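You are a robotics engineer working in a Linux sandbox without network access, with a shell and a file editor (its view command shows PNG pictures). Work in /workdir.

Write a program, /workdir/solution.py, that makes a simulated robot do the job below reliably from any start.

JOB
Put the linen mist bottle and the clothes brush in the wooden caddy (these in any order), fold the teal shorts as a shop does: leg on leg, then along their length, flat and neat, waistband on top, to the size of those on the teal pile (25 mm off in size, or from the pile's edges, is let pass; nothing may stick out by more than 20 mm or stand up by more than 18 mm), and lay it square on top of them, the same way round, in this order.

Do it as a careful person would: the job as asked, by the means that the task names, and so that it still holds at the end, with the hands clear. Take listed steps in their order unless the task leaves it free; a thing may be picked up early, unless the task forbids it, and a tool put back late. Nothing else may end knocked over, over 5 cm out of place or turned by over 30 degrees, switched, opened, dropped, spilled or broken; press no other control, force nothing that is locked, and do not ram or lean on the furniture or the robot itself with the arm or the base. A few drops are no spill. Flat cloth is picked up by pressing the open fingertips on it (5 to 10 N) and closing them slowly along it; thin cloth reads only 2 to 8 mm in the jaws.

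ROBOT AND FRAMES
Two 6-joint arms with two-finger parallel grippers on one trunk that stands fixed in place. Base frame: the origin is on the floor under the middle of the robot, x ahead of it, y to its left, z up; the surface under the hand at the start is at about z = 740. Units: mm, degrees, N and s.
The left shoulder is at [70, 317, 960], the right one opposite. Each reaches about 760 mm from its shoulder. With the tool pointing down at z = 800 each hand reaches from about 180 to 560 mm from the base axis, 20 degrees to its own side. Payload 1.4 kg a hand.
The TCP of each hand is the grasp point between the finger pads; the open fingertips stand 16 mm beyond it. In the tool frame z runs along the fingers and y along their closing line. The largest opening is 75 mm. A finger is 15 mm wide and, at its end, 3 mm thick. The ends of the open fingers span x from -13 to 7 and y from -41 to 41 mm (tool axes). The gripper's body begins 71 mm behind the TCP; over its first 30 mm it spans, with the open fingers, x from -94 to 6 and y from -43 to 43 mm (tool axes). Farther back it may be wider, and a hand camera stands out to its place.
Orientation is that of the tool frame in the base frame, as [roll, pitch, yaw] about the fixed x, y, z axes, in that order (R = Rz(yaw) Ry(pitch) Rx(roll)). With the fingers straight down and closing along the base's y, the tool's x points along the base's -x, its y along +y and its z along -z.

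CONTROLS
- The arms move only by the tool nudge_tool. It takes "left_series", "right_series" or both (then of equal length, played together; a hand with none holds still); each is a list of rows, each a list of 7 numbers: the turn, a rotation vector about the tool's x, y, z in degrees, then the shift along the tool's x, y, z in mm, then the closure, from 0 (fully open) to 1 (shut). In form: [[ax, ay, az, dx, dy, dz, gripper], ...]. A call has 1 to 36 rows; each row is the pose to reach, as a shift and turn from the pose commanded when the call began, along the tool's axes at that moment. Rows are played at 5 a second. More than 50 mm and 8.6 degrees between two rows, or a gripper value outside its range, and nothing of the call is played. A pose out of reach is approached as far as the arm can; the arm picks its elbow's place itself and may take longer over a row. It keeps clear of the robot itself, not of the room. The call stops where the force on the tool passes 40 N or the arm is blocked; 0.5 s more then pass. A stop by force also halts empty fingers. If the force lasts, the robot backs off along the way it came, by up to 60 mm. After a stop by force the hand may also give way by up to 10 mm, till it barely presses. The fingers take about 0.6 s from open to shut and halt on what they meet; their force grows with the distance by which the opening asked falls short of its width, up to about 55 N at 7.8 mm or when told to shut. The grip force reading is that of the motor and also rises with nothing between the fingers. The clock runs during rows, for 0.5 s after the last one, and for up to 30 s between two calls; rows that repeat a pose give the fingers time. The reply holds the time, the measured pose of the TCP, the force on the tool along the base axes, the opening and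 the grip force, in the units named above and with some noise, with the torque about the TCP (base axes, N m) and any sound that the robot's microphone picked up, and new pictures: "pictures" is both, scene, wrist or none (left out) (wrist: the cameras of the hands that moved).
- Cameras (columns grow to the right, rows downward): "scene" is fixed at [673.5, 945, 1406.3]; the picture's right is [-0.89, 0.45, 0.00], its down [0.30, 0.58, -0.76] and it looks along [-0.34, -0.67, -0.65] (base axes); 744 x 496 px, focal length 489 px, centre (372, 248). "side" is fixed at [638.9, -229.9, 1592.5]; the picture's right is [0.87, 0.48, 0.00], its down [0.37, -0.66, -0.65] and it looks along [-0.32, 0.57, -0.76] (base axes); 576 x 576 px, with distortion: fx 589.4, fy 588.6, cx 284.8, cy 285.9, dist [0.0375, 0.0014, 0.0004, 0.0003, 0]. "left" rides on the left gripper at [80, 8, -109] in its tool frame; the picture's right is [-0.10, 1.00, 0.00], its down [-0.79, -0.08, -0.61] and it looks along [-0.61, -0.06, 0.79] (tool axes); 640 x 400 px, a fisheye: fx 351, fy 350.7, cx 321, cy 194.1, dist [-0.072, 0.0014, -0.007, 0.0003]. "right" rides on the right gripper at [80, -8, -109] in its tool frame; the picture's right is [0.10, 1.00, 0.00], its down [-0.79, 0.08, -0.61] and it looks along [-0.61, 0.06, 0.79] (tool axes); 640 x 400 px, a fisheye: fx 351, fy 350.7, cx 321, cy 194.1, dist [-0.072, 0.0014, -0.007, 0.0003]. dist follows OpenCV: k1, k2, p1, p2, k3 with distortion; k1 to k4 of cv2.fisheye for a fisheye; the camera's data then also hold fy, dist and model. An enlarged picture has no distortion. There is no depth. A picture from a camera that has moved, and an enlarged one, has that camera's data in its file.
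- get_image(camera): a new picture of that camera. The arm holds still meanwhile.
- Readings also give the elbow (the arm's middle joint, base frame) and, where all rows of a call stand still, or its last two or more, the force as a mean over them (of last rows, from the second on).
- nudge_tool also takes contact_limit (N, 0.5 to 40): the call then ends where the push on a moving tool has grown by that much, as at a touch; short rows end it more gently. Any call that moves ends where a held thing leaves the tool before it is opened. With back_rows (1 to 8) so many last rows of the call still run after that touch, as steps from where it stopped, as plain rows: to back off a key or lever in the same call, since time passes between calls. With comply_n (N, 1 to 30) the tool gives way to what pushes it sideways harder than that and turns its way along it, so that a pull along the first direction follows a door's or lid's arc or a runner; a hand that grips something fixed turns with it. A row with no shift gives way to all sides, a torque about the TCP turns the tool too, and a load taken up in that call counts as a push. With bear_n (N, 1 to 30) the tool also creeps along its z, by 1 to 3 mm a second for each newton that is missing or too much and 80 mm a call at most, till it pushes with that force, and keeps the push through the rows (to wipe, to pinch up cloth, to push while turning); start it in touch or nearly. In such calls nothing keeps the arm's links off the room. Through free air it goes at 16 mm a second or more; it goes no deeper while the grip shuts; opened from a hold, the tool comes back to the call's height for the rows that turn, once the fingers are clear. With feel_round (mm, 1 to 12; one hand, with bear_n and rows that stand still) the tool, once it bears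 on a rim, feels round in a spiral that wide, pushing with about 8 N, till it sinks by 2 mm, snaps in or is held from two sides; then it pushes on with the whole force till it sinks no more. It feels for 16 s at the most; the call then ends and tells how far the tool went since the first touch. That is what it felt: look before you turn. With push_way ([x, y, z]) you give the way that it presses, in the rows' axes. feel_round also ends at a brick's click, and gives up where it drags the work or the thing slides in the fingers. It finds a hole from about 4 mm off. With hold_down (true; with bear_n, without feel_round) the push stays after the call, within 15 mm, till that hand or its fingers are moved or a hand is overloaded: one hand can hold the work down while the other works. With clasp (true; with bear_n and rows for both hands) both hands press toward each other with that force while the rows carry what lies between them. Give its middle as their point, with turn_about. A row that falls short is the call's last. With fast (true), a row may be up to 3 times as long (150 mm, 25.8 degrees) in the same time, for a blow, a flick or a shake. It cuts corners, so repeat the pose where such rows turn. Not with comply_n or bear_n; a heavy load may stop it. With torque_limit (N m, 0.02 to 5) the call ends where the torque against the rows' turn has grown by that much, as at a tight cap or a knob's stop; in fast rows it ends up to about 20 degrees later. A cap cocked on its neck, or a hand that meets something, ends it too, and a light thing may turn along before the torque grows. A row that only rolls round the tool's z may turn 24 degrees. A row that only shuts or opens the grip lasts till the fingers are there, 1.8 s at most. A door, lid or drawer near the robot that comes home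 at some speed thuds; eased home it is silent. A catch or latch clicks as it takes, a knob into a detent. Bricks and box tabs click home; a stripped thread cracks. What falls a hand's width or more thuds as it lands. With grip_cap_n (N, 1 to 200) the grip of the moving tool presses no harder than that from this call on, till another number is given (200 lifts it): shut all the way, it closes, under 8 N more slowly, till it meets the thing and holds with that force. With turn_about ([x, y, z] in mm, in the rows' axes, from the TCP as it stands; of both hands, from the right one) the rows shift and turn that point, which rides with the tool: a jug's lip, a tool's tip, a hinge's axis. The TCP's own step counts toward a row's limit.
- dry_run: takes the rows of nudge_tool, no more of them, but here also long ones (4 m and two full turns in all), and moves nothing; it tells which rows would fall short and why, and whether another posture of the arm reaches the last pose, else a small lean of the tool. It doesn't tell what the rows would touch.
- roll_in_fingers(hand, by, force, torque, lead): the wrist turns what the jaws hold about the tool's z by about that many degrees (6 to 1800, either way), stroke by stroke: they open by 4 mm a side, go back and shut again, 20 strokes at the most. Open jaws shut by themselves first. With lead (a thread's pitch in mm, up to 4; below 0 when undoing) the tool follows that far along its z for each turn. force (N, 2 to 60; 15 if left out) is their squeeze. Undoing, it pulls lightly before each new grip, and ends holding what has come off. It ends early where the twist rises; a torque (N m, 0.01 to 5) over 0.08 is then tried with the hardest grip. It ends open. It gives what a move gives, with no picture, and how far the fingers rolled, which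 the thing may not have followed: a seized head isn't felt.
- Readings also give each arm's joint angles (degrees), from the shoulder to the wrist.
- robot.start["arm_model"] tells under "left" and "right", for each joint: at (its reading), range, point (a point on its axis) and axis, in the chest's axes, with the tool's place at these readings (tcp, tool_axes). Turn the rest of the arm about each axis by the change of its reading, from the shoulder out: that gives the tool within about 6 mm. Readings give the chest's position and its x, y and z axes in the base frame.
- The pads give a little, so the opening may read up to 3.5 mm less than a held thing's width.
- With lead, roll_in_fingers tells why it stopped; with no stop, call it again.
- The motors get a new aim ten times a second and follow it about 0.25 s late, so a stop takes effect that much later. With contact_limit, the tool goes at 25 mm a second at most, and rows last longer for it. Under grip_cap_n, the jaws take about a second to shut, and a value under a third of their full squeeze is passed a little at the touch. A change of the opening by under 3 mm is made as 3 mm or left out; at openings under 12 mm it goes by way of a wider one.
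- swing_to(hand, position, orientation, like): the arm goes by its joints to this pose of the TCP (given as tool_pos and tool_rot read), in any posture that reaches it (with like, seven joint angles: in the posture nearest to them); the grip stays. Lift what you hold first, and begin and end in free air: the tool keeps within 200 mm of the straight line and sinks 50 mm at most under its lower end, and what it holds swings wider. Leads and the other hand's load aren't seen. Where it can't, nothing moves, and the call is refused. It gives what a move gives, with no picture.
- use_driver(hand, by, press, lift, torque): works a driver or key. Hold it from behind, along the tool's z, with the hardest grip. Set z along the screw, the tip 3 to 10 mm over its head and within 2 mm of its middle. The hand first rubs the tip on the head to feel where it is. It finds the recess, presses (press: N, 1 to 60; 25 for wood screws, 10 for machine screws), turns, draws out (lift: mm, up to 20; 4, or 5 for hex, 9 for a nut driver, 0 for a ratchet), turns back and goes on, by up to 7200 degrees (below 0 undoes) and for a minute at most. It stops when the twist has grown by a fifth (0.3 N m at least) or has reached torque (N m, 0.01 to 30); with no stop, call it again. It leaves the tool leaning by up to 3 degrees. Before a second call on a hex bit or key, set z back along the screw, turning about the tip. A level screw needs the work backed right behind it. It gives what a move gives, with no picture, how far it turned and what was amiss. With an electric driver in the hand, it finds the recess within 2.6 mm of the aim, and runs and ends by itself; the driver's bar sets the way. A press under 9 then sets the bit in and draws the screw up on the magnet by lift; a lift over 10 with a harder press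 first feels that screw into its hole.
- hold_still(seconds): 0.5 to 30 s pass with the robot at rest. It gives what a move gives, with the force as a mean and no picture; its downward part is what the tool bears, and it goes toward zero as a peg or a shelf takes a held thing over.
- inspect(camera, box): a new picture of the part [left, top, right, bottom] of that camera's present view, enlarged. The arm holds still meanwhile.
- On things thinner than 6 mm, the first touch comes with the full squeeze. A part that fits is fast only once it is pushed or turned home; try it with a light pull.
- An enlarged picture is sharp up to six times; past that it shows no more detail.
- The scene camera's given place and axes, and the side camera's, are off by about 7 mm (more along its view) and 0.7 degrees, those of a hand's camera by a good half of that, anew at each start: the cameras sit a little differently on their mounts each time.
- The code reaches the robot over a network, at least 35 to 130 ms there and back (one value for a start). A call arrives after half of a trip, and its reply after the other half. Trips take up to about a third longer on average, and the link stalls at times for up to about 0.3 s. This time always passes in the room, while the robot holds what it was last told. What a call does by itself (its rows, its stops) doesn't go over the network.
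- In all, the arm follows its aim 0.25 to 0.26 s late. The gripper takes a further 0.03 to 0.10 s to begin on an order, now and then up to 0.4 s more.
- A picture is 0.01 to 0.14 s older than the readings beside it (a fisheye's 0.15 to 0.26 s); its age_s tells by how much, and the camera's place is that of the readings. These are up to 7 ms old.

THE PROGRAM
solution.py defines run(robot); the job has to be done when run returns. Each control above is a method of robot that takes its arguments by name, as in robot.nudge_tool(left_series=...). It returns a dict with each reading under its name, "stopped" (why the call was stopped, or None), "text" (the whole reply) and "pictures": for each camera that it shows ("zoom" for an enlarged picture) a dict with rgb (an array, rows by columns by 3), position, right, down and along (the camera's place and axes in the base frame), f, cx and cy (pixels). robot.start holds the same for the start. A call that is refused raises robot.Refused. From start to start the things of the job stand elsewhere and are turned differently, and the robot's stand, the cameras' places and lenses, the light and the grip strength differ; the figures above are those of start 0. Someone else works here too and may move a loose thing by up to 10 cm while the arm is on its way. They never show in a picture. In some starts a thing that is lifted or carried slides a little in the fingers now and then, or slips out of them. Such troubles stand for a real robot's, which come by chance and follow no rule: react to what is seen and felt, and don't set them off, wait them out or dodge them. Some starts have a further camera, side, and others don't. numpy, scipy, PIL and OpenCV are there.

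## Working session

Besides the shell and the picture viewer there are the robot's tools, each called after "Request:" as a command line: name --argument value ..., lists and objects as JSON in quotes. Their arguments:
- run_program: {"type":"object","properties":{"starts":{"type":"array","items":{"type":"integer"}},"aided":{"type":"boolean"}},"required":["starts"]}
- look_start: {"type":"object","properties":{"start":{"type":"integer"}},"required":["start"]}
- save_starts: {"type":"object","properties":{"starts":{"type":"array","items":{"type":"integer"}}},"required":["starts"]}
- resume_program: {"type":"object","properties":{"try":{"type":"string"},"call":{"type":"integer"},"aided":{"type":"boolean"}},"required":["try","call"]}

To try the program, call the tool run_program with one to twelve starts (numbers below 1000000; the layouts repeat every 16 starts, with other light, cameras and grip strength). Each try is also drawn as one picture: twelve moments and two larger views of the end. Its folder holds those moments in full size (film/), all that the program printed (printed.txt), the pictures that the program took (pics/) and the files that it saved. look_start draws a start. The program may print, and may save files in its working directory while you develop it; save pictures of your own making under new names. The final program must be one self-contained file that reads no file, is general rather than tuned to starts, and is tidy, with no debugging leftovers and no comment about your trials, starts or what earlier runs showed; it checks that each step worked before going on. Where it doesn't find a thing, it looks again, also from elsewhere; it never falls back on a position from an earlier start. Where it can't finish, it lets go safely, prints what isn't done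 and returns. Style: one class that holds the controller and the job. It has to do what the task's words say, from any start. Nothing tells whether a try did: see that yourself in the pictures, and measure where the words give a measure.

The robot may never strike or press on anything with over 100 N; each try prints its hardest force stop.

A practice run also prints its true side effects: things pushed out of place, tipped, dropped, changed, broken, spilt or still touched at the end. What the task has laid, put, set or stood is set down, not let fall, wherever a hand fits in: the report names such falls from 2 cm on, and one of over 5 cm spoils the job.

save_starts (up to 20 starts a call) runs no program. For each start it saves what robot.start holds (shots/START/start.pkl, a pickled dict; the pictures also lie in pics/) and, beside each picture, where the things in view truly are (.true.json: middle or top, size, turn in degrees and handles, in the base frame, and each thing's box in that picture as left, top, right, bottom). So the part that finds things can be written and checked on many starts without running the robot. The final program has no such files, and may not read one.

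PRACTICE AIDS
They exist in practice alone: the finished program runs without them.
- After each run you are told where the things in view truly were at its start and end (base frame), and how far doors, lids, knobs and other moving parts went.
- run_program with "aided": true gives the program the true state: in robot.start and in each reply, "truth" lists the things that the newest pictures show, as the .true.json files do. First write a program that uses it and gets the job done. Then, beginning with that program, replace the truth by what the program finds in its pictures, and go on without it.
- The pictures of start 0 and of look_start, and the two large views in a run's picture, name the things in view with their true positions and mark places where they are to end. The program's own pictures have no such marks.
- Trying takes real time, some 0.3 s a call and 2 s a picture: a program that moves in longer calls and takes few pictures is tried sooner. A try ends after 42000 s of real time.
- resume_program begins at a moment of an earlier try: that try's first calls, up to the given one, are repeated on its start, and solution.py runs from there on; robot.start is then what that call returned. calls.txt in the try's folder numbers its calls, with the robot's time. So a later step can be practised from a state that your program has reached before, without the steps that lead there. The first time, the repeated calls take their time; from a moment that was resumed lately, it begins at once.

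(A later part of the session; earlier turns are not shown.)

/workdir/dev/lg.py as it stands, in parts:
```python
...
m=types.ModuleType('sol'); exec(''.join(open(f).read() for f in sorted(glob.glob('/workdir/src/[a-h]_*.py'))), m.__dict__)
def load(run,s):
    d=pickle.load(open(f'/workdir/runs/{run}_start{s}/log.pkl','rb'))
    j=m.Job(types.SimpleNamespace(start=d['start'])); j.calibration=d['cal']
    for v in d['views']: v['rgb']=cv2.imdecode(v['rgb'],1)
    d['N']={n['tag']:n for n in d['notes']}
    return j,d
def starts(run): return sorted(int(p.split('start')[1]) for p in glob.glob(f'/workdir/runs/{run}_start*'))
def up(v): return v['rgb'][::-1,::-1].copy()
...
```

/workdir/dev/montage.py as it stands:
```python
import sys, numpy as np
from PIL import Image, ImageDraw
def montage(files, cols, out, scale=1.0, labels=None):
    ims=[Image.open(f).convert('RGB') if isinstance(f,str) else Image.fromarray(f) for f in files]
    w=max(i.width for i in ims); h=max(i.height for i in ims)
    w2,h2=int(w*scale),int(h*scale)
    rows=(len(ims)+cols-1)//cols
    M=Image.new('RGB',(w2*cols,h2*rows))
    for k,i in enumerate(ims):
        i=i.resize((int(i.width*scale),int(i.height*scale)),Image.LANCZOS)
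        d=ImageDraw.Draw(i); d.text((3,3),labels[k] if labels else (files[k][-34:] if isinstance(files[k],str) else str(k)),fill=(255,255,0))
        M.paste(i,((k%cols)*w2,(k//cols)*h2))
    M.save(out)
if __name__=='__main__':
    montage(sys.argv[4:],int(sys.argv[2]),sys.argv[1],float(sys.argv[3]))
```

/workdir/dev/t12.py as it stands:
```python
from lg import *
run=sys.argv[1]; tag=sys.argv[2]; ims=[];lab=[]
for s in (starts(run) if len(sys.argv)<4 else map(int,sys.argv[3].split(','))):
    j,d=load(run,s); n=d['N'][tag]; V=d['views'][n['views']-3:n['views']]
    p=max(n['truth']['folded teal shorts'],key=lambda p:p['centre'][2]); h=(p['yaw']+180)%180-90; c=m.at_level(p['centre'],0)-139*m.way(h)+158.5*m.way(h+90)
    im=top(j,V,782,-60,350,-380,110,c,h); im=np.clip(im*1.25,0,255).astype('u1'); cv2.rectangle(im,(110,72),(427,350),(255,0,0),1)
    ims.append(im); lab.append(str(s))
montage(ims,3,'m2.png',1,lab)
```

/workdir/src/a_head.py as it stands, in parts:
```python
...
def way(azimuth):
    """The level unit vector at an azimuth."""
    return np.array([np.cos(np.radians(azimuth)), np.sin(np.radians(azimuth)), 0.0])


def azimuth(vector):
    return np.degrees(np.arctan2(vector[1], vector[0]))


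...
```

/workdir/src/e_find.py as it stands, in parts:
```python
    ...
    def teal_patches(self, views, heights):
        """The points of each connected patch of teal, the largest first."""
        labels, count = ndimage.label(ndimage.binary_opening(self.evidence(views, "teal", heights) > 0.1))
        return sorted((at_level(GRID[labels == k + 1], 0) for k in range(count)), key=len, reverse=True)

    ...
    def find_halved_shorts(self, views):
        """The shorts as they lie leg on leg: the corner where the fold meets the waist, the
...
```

Request:
run_program --starts '[0,1,2,3,4,7,12,14]' --aided true

```text
start 0: the program ran to its end; ended at 159 s after 116 calls; force stops 0; side effects: shorts teal is still touched; picture: runs/051_start0/film.png
truly, at the start (base frame, mm): linen mist bottle middle [353.0, 447.0, 799.0], turned -89.0 degrees; wooden caddy top [592.0, 499.0, 746.0], turned -76.0 degrees; clothes brush middle [378.0, 565.0, 754.0], turned -31.0 degrees; teal shorts middle [458.0, 100.0, 743.0], its own corners (two of the hem, then the upper outer ends) [[220.0, 417.0, 746.0], [220.0, -217.0, 746.0], [700.0, -98.0, 747.0], [699.0, 295.0, 751.0]], the middle of its top edge [700.0, 100.0, 742.0], 100% lying open
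truly, at the end (base frame, mm): linen mist bottle middle [353.0, 447.0, 799.0], turned -89.0 degrees; wooden caddy top [592.0, 499.0, 746.0], turned -76.0 degrees; clothes brush middle [378.0, 565.0, 754.0], turned -31.0 degrees; teal shorts middle [500.0, 163.0, 746.0], its own corners (two of the hem, then the upper outer ends) [[277.0, -1.0, 741.0], [288.0, -34.0, 742.0], [742.0, 125.0, 760.0], [730.0, 135.0, 742.0]], the middle of its top edge [715.0, 318.0, 747.0], 49% lying open; wooden caddy middle [592.0, 499.0, 757.0], turned -76.0 degrees; folded teal shorts middle [556.0, -411.0, 764.0], turned -100.0 degrees; folded teal shorts middle [550.0, -414.0, 748.0], turned -102.0 degrees
CRASH

start 1: the program ran to its end; ended at 217 s after 161 calls; force stops 0; side effects: none; picture: runs/051_start1/film.png
truly, at the start (base frame, mm): linen mist bottle middle [310.0, 467.0, 799.0], turned -114.0 degrees; wooden caddy top [531.0, 526.0, 746.0], turned -54.0 degrees; clothes brush middle [329.0, 539.0, 754.0], turned -16.0 degrees; teal shorts middle [458.0, 100.0, 743.0], its own corners (two of the hem, then the upper outer ends) [[220.0, 417.0, 746.0], [220.0, -217.0, 746.0], [700.0, -98.0, 747.0], [699.0, 295.0, 751.0]], the middle of its top edge [700.0, 100.0, 742.0], 100% lying open; wooden caddy middle [531.0, 526.0, 757.0], turned -54.0 degrees
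truly, at the end (base frame, mm): linen mist bottle middle [310.0, 467.0, 799.0], turned -114.0 degrees; wooden caddy top [531.0, 526.0, 746.0], turned -54.0 degrees; clothes brush middle [329.0, 539.0, 754.0], turned -16.0 degrees; teal shorts middle [448.0, -394.0, 781.0], its own corners (two of the hem, then the upper outer ends) [[579.0, -523.0, 766.0], [546.0, -545.0, 773.0], [592.0, -449.0, 795.0], [591.0, -434.0, 777.0]], the middle of its top edge [571.0, -257.0, 791.0], 30% lying open; folded teal shorts middle [463.0, -418.0, 764.0], turned -80.0 degrees; folded teal shorts middle [460.0, -425.0, 748.0], turned -83.0 degrees; wooden caddy middle [531.0, 526.0, 757.0], turned -54.0 degrees

start 2: the program ran to its end; ended at 215 s after 169 calls; force stops 0; side effects: none; picture: runs/051_start2/film.png
truly, at the start (base frame, mm): linen mist bottle middle [288.0, 453.0, 799.0], turned -79.0 degrees; wooden caddy top [581.0, 505.0, 746.0], turned -92.0 degrees; clothes brush middle [392.0, 534.0, 754.0], turned 22.0 degrees; teal shorts middle [458.0, 100.0, 743.0], its own corners (two of the hem, then the upper outer ends) [[220.0, 417.0, 746.0], [220.0, -217.0, 746.0], [700.0, -98.0, 747.0], [699.0, 295.0, 751.0]], the middle of its top edge [700.0, 100.0, 742.0], 100% lying open; wooden caddy middle [581.0, 505.0, 757.0], turned -92.0 degrees
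truly, at the end (base frame, mm): linen mist bottle middle [288.0, 453.0, 799.0], turned -79.0 degrees; wooden caddy top [581.0, 505.0, 746.0], turned -92.0 degrees; clothes brush middle [392.0, 534.0, 754.0], turned 22.0 degrees; teal shorts middle [384.0, -381.0, 782.0], its own corners (two of the hem, then the upper outer ends) [[477.0, -522.0, 786.0], [451.0, -553.0, 774.0], [526.0, -448.0, 791.0], [523.0, -426.0, 775.0]], the middle of its top edge [518.0, -254.0, 791.0], 29% lying open; folded teal shorts middle [404.0, -413.0, 764.0], turned -85.0 degrees; folded teal shorts middle [399.0, -423.0, 748.0], turned -87.0 degrees; wooden caddy middle [581.0, 505.0, 757.0], turned -92.0 degrees

start 3: the program ran to its end; ended at 142 s after 116 calls; force stops 0; side effects: shorts teal is still touched; picture: runs/051_start3/film.png
truly, at the start (base frame, mm): linen mist bottle middle [280.0, 467.0, 799.0], turned -96.0 degrees; wooden caddy top [535.0, 512.0, 746.0], turned -124.0 degrees; clothes brush middle [284.0, 559.0, 754.0], turned 7.0 degrees; teal shorts middle [458.0, 100.0, 743.0], its own corners (two of the hem, then the upper outer ends) [[220.0, 417.0, 746.0], [220.0, -217.0, 746.0], [700.0, -98.0, 747.0], [699.0, 295.0, 751.0]], the middle of its top edge [700.0, 100.0, 742.0], 100% lying open; wooden caddy middle [535.0, 512.0, 757.0], turned -124.0 degrees
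truly, at the end (base frame, mm): linen mist bottle middle [280.0, 467.0, 799.0], turned -96.0 degrees; wooden caddy top [535.0, 512.0, 746.0], turned -124.0 degrees; clothes brush middle [284.0, 559.0, 754.0], turned 7.0 degrees; teal shorts middle [502.0, 159.0, 745.0], its own corners (two of the hem, then the upper outer ends) [[291.0, -26.0, 741.0], [298.0, -40.0, 742.0], [741.0, 117.0, 761.0], [735.0, 134.0, 745.0]], the middle of its top edge [720.0, 311.0, 752.0], 49% lying open; wooden caddy middle [535.0, 512.0, 757.0], turned -124.0 degrees; folded teal shorts middle [581.0, -428.0, 764.0], turned -83.0 degrees; folded teal shorts middle [577.0, -437.0, 748.0], turned -86.0 degrees
CRASH

start 4: the program ran to its end; ended at 232 s after 177 calls; force stops 0; side effects: none; picture: runs/051_start4/film.png
truly, at the start (base frame, mm): linen mist bottle middle [400.0, 465.0, 799.0], turned -82.0 degrees; wooden caddy top [556.0, 512.0, 746.0], turned -114.0 degrees; clothes brush middle [377.0, 578.0, 754.0], turned 20.0 degrees; teal shorts middle [458.0, 100.0, 743.0], its own corners (two of the hem, then the upper outer ends) [[220.0, 417.0, 746.0], [220.0, -217.0, 746.0], [700.0, -98.0, 747.0], [699.0, 295.0, 751.0]], the middle of its top edge [700.0, 100.0, 742.0], 100% lying open; wooden caddy middle [556.0, 512.0, 757.0], turned -114.0 degrees
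truly, at the end (base frame, mm): linen mist bottle middle [400.0, 465.0, 799.0], turned -82.0 degrees; wooden caddy top [556.0, 512.0, 746.0], turned -114.0 degrees; clothes brush middle [377.0, 578.0, 754.0], turned 20.0 degrees; teal shorts middle [544.0, -356.0, 781.0], its own corners (two of the hem, then the upper outer ends) [[665.0, -472.0, 782.0], [633.0, -514.0, 774.0], [689.0, -419.0, 781.0], [693.0, -382.0, 774.0]], the middle of its top edge [668.0, -230.0, 802.0], 31% lying open; folded teal shorts middle [560.0, -383.0, 764.0], turned -76.0 degrees; folded teal shorts middle [556.0, -387.0, 748.0], turned -78.0 degrees; wooden caddy middle [556.0, 512.0, 757.0], turned -114.0 degrees

start 7: the program ran to its end; ended at 144 s after 116 calls; force stops 0; side effects: shorts teal is still touched; picture: runs/051_start7/film.png
truly, at the start (base frame, mm): linen mist bottle middle [301.0, 455.0, 799.0], turned -109.0 degrees; wooden caddy top [526.0, 516.0, 746.0], turned -63.0 degrees; clothes brush middle [266.0, 544.0, 754.0], turned -46.0 degrees; teal shorts middle [458.0, 100.0, 743.0], its own corners (two of the hem, then the upper outer ends) [[220.0, 417.0, 746.0], [220.0, -217.0, 746.0], [700.0, -98.0, 747.0], [699.0, 295.0, 751.0]], the middle of its top edge [700.0, 100.0, 742.0], 100% lying open; wooden caddy middle [526.0, 516.0, 757.0], turned -63.0 degrees
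truly, at the end (base frame, mm): linen mist bottle middle [301.0, 455.0, 799.0], turned -109.0 degrees; wooden caddy top [526.0, 516.0, 746.0], turned -63.0 degrees; clothes brush middle [266.0, 544.0, 754.0], turned -46.0 degrees; teal shorts middle [500.0, 161.0, 746.0], its own corners (two of the hem, then the upper outer ends) [[277.0, 3.0, 741.0], [286.0, -30.0, 742.0], [741.0, 112.0, 758.0], [722.0, 147.0, 741.0]], the middle of its top edge [722.0, 305.0, 744.0], 50% lying open; wooden caddy middle [526.0, 516.0, 757.0], turned -63.0 degrees; folded teal shorts middle [429.0, -401.0, 764.0], turned -99.0 degrees; folded teal shorts middle [423.0, -404.0, 748.0], turned -102.0 degrees
CRASH

start 12: the program ran to its end; ended at 154 s after 116 calls; force stops 0; side effects: shorts teal is still touched; picture: runs/051_start12/film.png
truly, at the start (base frame, mm): linen mist bottle middle [367.0, 458.0, 799.0], turned -115.0 degrees; wooden caddy top [535.0, 533.0, 746.0], turned -56.0 degrees; clothes brush middle [363.0, 571.0, 754.0], turned -24.0 degrees; teal shorts middle [458.0, 100.0, 743.0], its own corners (two of the hem, then the upper outer ends) [[220.0, 417.0, 746.0], [220.0, -217.0, 746.0], [700.0, -98.0, 747.0], [699.0, 295.0, 751.0]], the middle of its top edge [700.0, 100.0, 742.0], 100% lying open; wooden caddy middle [535.0, 533.0, 757.0], turned -56.0 degrees
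truly, at the end (base frame, mm): linen mist bottle middle [367.0, 458.0, 799.0], turned -115.0 degrees; wooden caddy top [535.0, 533.0, 746.0], turned -56.0 degrees; clothes brush middle [363.0, 571.0, 754.0], turned -24.0 degrees; teal shorts middle [497.0, 164.0, 746.0], its own corners (two of the hem, then the upper outer ends) [[270.0, 0.0, 741.0], [287.0, -23.0, 742.0], [736.0, 117.0, 763.0], [726.0, 118.0, 744.0]], the middle of its top edge [725.0, 307.0, 745.0], 49% lying open; wooden caddy middle [535.0, 533.0, 757.0], turned -56.0 degrees; folded teal shorts middle [528.0, -382.0, 764.0], turned -83.0 degrees; folded teal shorts middle [523.0, -391.0, 748.0], turned -86.0 degrees
CRASH

start 14: the program ran to its end; ended at 240 s after 169 calls; force stops 0; side effects: none; picture: runs/051_start14/film.png
truly, at the start (base frame, mm): linen mist bottle middle [365.0, 466.0, 799.0], turned -116.0 degrees; wooden caddy top [563.0, 515.0, 746.0], turned -88.0 degrees; clothes brush middle [352.0, 582.0, 754.0], turned 23.0 degrees; teal shorts middle [458.0, 100.0, 743.0], its own corners (two of the hem, then the upper outer ends) [[220.0, 417.0, 746.0], [220.0, -217.0, 746.0], [700.0, -98.0, 747.0], [699.0, 295.0, 751.0]], the middle of its top edge [700.0, 100.0, 742.0], 100% lying open; wooden caddy middle [563.0, 515.0, 757.0], turned -88.0 degrees
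truly, at the end (base frame, mm): linen mist bottle middle [365.0, 466.0, 799.0], turned -116.0 degrees; wooden caddy top [563.0, 515.0, 746.0], turned -88.0 degrees; clothes brush middle [352.0, 582.0, 754.0], turned 23.0 degrees; teal shorts middle [551.0, -360.0, 781.0], its own corners (two of the hem, then the upper outer ends) [[631.0, -514.0, 772.0], [585.0, -516.0, 774.0], [647.0, -492.0, 790.0], [655.0, -469.0, 778.0]], the middle of its top edge [722.0, -314.0, 796.0], 30% lying open; folded teal shorts middle [564.0, -398.0, 764.0], turned -108.0 degrees; folded teal shorts middle [564.0, -397.0, 748.0], turned -110.0 degrees; wooden caddy middle [563.0, 515.0, 757.0], turned -88.0 degrees
```

```bash
cd /workdir; for s in 0 3 7 12 1 2 4 14; do echo "== $s"; grep -E "share|^edge|^pleat|^lifted|plan|UV (rel|end|laid|turn)|STOP|SHORT" runs/051_start$s/log.txt | cut -c1-190; done; cd dev; python3 t12.py 051 end 1,2,4,14
```

```text
== 0
  STOP 44 start stopped in row 6 (left hand): the held thing left the tool; 
  STOP 95 pile stopped in row 7 (left hand): the held thing left the tool; 
edge 103 t 137 w 1065 l[463 271 745] 4.7/15 e[1 0 0] r[471  91 803] 4.4/55 e[ 0  0 -1]
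   share 0.99
edge 113 t 156 w 1368 l[463 269 745] 4.4/15 e[1 0 0] r[471 103 800] 4.7/55 e[ 0  0 -1]
   share 1.0
== 3
  STOP 95 pile stopped in row 7 (left hand): the held thing left the tool; 
edge 103 t 126 w 882 l[467 271 747] 7.0/22 e[0 0 0] r[473  83 803] 3.8/58 e[0 0 0]
   share 0.97
edge 113 t 139 w 1094 l[466 271 747] 7.0/21 e[0 0 0] r[472  91 800] 4.5/58 e[ 0  0 -1]
   share 1.0
== 7
edge 103 t 128 w 1019 l[469 288 741] 3.8/9 e[0 0 0] r[472 104 803] 4.2/57 e[ 0 -1  0]
   share 1.0
edge 113 t 140 w 1282 l[468 283 741] 3.8/9 e[1 0 0] r[470 112 804] 5.0/58 e[0 0 0]
   share 1.0
== 12
  STOP 95 pile stopped in row 7 (left hand): the held thing left the tool; 
edge 103 t 134 w 953 l[463 277 747] 5.0/37 e[0 0 0] r[467  90 802] 4.0/8 e[0 0 0]
   share 1.0
edge 113 t 146 w 1141 l[462 275 747] 5.0/36 e[1 0 0] r[467  97 804] 3.6/55 e[0 0 0]
   share 1.0
== 1
  STOP 44 start stopped in row 6 (left hand): the held thing left the tool; 
pleat 98 t 133 w 975 l[465 262 749] 5.9/58 e[ 0 -2  0] r[480  69 819] 74.9/0 e[0 0 0]
pleat 104 t 141 w 1197 l[465 262 749] 5.9/58 e[ 0 -2  0] r[480  75 747] 7.0/34 e[-1  3  0]
lifted 107 t 144 w 1250 l[466 259 816] 5.9/58 e[0 0 0] r[477  74 813] 6.6/32 e[0 0 0]
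plan [ 327. -311.    0.] 11.1 41 [ 339. -308.    0.] span 187 width 272
UV laid2 hem [343, -134, 742] [303, -178, 741] waist [333, -62, 764] [313, -51, 743] neck [244, 104, 753] top 822.0 pile [ 299. -286.] 10.0
UV turned hem [235, -282, 765] [199, -298, 773] waist [261, -213, 792] [262, -196, 777] neck [273, -20, 791] top 817.0 pile [ 299. -286.] 10.0
UV released hem [235, -283, 766] [199, -298, 773] waist [261, -213, 792] [263, -197, 777] neck [274, -19, 788] top 811.0 pile [ 299. -286.] 10.0
UV end hem [235, -282, 766] [199, -298, 773] waist [261, -211, 795] [262, -196, 777] neck [273, -19, 791] top 807.0 C [273, -19, 791] [19, -6, 787] [-5, -264, 780] [235, -282, 766] pile [ 29
== 2
  STOP 95 pile stopped in row 10 (left hand): the held thing left the tool;
pleat 98 t 120 w 784 l[470 262 754] 6.6/29 e[0 0 0] r[475  65 821] 75.0/0 e[0 0 0]
  STOP 101 pleat stopped in row 10 (right hand): the held thing left the tool
pleat 104 t 130 w 956 l[471 261 755] 6.5/29 e[0 0 0] r[474  73 750] 5.8/53 e[0 0 0]
pleat 112 t 141 w 1180 l[471 261 755] 6.5/28 e[0 0 0] r[476  69 744] 6.7/33 e[0 1 0]
lifted 115 t 144 w 1230 l[469 262 820] 6.2/28 e[0 0 0] r[477  66 811] 6.6/32 e[ 0 -1  0]
plan [ 273. -292.    0.] 5.8 36 [ 285. -290.    0.] span 193 width 280
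  SHORT 120 hang2 left  row 14 (row 14: the arm would meet the robot's body; short by 10.0 mm and 1.0 degrees)
UV laid2 hem [306, -166, 759] [286, -204, 750] waist [328, -78, 755] [300, -62, 742] neck [246, 96, 751] top 844.0 pile [ 253. -266.] 5.0
  SHORT 123 laid2 left  row 1 (row 1: the arm would meet the robot's body; short by 10.0 mm and 2.0 degrees)
UV turned hem [202, -272, 786] [174, -302, 774] waist [262, -205, 787] [259, -180, 773] neck [271, -10, 788] top 828.0 pile [ 252. -267.] 5.0
UV released hem [202, -272, 786] [174, -302, 774] waist [262, -205, 787] [258, -181, 774] neck [271, -10, 787] top 815.0 pile [ 252. -267.] 5.0
UV end hem [202, -273, 786] [174, -302, 774] waist [257, -204, 791] [256, -182, 775] neck [266, -10, 791] top 810.0 C [266, -10, 791] [10, -1, 784] [-15, -251, 786] [174, -302, 774] pile [ 2
== 4
  STOP 95 pile stopped in row 6 (left hand): the held thing left the tool; 
pleat 98 t 121 w 816 l[465 266 749] 6.8/37 e[0 0 0] r[471  65 820] 74.9/0 e[0 0 0]
pleat 104 t 134 w 1064 l[465 266 749] 6.8/37 e[0 0 0] r[471  70 747] 4.2/19 e[ 0  2 -1]
pleat 112 t 145 w 1279 l[465 266 749] 6.8/37 e[0 0 0] r[471  72 747] 4.9/58 e[ 0  3 -1]
pleat 120 t 156 w 1452 l[465 266 749] 6.8/37 e[0 0 0] r[469  71 746] 6.5/35 e[ 0  3 -1]
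lifted 123 t 158 w 1492 l[464 265 818] 6.5/36 e[0 0 0] r[469  69 810] 6.1/35 e[ 0  0 -1]
plan [ 412. -283.    0.] 15.0 45 [ 424. -280.    0.] span 195 width 282
UV laid2 hem [326, -146, 749] [297, -204, 742] waist [334, -88, 755] [318, -59, 742] neck [262, 91, 764] top 834.0 pile [ 387. -262.] 14.0
UV turned hem [219, -270, 782] [178, -303, 774] waist [256, -225, 780] [268, -190, 774] neck [280, -36, 804] top 834.0 pile [ 387. -263.] 14.0
UV released hem [219, -270, 782] [178, -303, 774] waist [256, -225, 780] [268, -190, 774] neck [281, -36, 802] top 804.0 pile [ 387. -263.] 14.0
UV end hem [219, -270, 782] [178, -303, 774] waist [255, -225, 781] [268, -190, 774] neck [281, -36, 802] top 804.0 C [283, -31, 785] [28, 7, 780] [-16, -255, 782] [214, -278, 773] pile [ 38
== 14
pleat 98 t 135 w 1002 l[465 268 746] 9.6/60 e[ 0 -3  0] r[471  69 820] 75.0/0 e[ 2  0 -4]
pleat 104 t 148 w 1338 l[465 268 746] 9.6/60 e[ 0 -3  0] r[473  77 747] 3.9/23 e[ 2  3 -4]
pleat 112 t 159 w 1552 l[465 268 746] 9.6/60 e[ 0 -3  0] r[473  79 747] 6.9/39 e[ 2  4 -5]
lifted 115 t 162 w 1598 l[465 266 815] 9.6/61 e[ 0 -1  0] r[472  81 812] 6.3/35 e[ 2  1 -5]
plan [ 492. -237.    0.] -16.5 69 [ 504. -240.    0.] span 190 width 278
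  SHORT 120 hang2 left  row 13 (row 13: the arm would meet the other arm; short by 21.0 mm and 1.0 degrees)
UV laid2 hem [267, 100, 741] [312, 57, 742] waist [255, 170, 759] [232, 154, 745] neck [65, 208, 753] top 874.0 pile [ 481. -204.] -18.0
UV turned hem [239, -248, 772] [195, -264, 774] waist [248, -225, 788] [248, -200, 777] neck [268, -35, 797] top 827.0 pile [ 481. -204.] -18.0
UV released hem [239, -248, 772] [195, -264, 774] waist [247, -221, 791] [247, -198, 779] neck [265, -30, 796] top 813.0 pile [ 481. -204.] -18.0
UV end hem [239, -248, 772] [195, -264, 774] waist [247, -222, 790] [247, -198, 778] neck [263, -30, 796] top 799.0 C [-9, -12, 790] [-14, -259, 773] [239, -248, 772] [263, -27, 787] pile [ 
```

View /workdir/dev/m2.png

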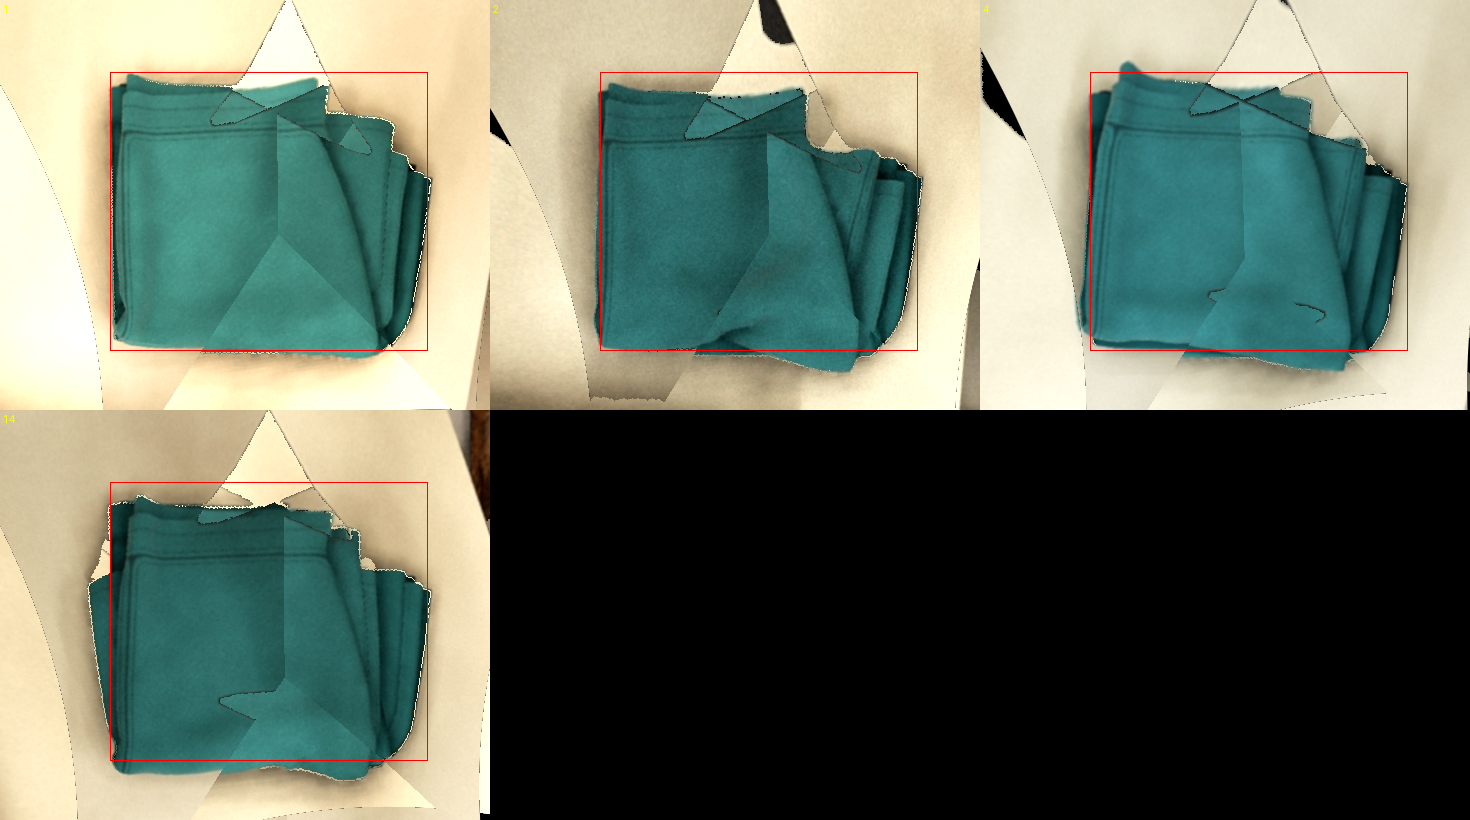

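```bash
cd /workdir
cd dev; cat > t16.py <<'E'
from lg import *
run=sys.argv[1]; tags=sys.argv[3].split(','); ims=[];lab=[]
for s in map(int,sys.argv[2].split(',')):
    j,d=load(run,s)
    for n in d['notes']:
        v=d['views'][n['views']-1]
        if n['tag'] in tags and v['call']>=n['call']-1 and v['hand']==(sys.argv[6] if len(sys.argv)>6 else 'right'):
            ims.append(np.clip(up(v)*1.5,0,255).astype('u1')); lab.append(f"{s} {n['tag']} {n['gap'][v['hand']]}")
montage(ims,int(sys.argv[4]),'m2.png',float(sys.argv[5]),lab)
E
python3 t16.py 051 1,2,4,14 pleat,lifted,hang2 4 0.6
```

```text
(no output)
```

View /workdir/dev/m2.png

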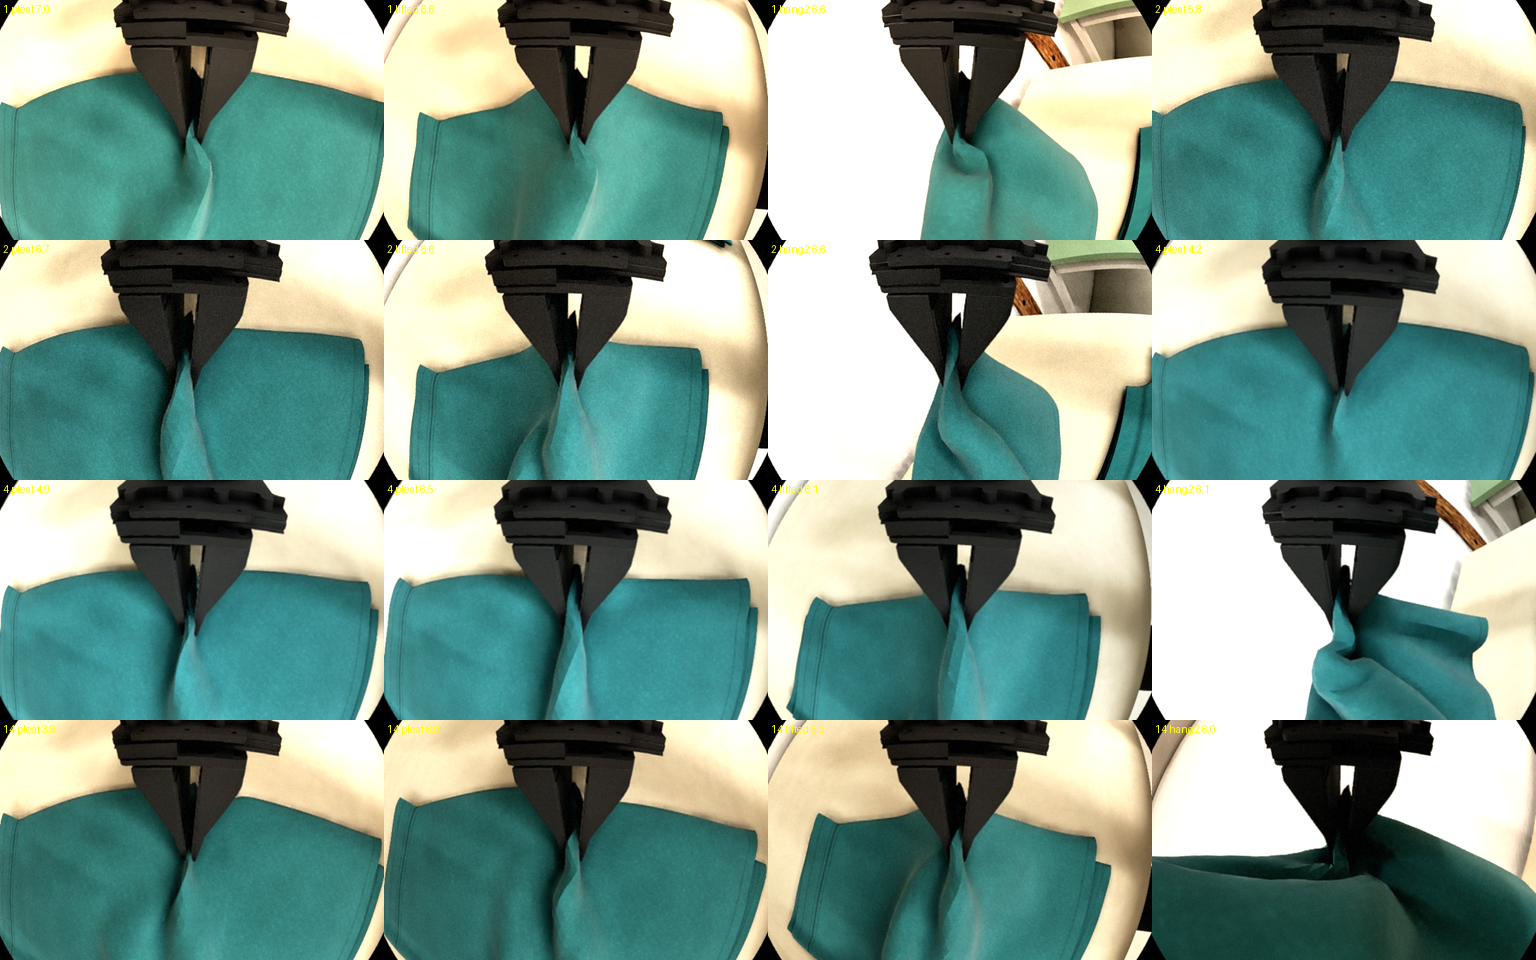

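```bash
cd /workdir
cd dev; cat > t17.py <<'E'
from lg import *
for run in sys.argv[1:]:
  for s in starts(run):
    j,d=load(run,s)
    if 'halved' not in d['N']: continue
    n=d['N']['halved']; V=d['views'][n['views']-5:n['views']]
    t=n['truth']['teal shorts'][0]; c=np.array(t['own_corners'])
    corner,h,cloth=j.find_halved_shorts(V)
    p=j.teal_patches(V,(747,))[0]; a,b=p@m.way(h),p@m.way(h+90)
    hem=[np.percentile(a[np.abs(corner@m.way(h+90)-b-w)<20],0.5) for w in (70,250)]
    w,e=np.linalg.eigh(np.cov(p[:,:2].T)); pca=(m.azimuth(e[:,1])+90)%180-90
    rt=[np.percentile(b[np.abs(a-a.min()-w)<15],0.5) for w in (40,140)]
    print(run,s,'fold',round(h,1),'hem',round(h+np.degrees((hem[1]-hem[0])/180),1),'pca',round(pca,1),'true outer top/bot',round(m.azimuth(c[2]-c[1])-13.9,1),round(m.azimuth(c[3]-c[0])-14.3,1),'corner',corner[:2].round(),'err',(corner-t['neck'])[:2].round(),'len',round(corner@m.way(h)-hem[0]),'w',round(corner@m.way(h+90)-rt[0]))
E
python3 t17.py 050 051; python3 -c "
import pickle;d=pickle.load(open('/workdir/shots/4/start.pkl','rb'));print(d['arm_model']['right']['range'])"; nproc
```

```text
050 0 fold 2.4 hem -1.3 pca 14.2 true outer top/bot 2.8 -0.6 corner [724. 307.] err [-9. -2.] len 471 w 307
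050 1 fold 3.8 hem -0.1 pca 15.1 true outer top/bot 2.9 0.6 corner [717. 308.] err [-10.  -4.] len 468 w 299
050 2 fold 1.8 hem 0.3 pca 13.7 true outer top/bot 1.2 0.5 corner [729. 303.] err [-1. -1.] len 474 w 307
050 3 fold 2.7 hem 1.1 pca 14.8 true outer top/bot 2.7 -0.4 corner [720. 308.] err [-11.  -2.] len 468 w 308
050 4 fold 2.2 hem 1.2 pca 14.9 true outer top/bot 1.9 0.3 corner [722. 308.] err [-8.  1.] len 467 w 310
050 7 fold 0.7 hem -0.1 pca 13.8 true outer top/bot 1.1 -1.5 corner [726. 309.] err [-7. -3.] len 467 w 311
050 12 fold 0.7 hem -0.6 pca 13.4 true outer top/bot 1.0 -2.1 corner [717. 307.] err [-15.   5.] len 468 w 309
050 14 fold 0.7 hem 0.0 pca 14.2 true outer top/bot 1.5 -1.8 corner [721. 311.] err [-13.   6.] len 472 w 317
051 0 fold 2.4 hem 0.9 pca 14.8 true outer top/bot 2.7 -0.1 corner [722. 310.] err [-8. -3.] len 467 w 307
051 1 fold 4.4 hem 0.7 pca 15.6 true outer top/bot 3.3 1.4 corner [720. 311.] err [-9. -2.] len 470 w 298
051 2 fold 2.0 hem 0.3 pca 14.0 true outer top/bot 1.9 -0.4 corner [724. 304.] err [-3. -3.] len 473 w 309
051 3 fold 2.2 hem 1.1 pca 14.5 true outer top/bot 2.1 2.0 corner [725. 306.] err [-6. -3.] len 470 w 306
051 4 fold 2.3 hem 1.3 pca 15.0 true outer top/bot 2.5 0.4 corner [719. 308.] err [-8. -3.] len 467 w 309
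051 7 fold 1.2 hem 0.0 pca 14.0 true outer top/bot 1.6 1.8 corner [726. 317.] err [-6. -0.] len 467 w 312
051 12 fold 1.5 hem -0.7 pca 13.4 true outer top/bot 1.4 -1.9 corner [722. 307.] err [-14.   0.] len 468 w 306
051 14 fold 1.8 hem -1.3 pca 13.5 true outer top/bot 1.8 -0.3 corner [722. 306.] err [-11.  -1.] len 470 w 307
[[-148.0, 173.0], [-88.0, 118.0], [0.0, 0.0], [2.0, 175.0], [-88.0, 88.0], [2.0, 178.0], [-118.0, 118.0]]
2
```

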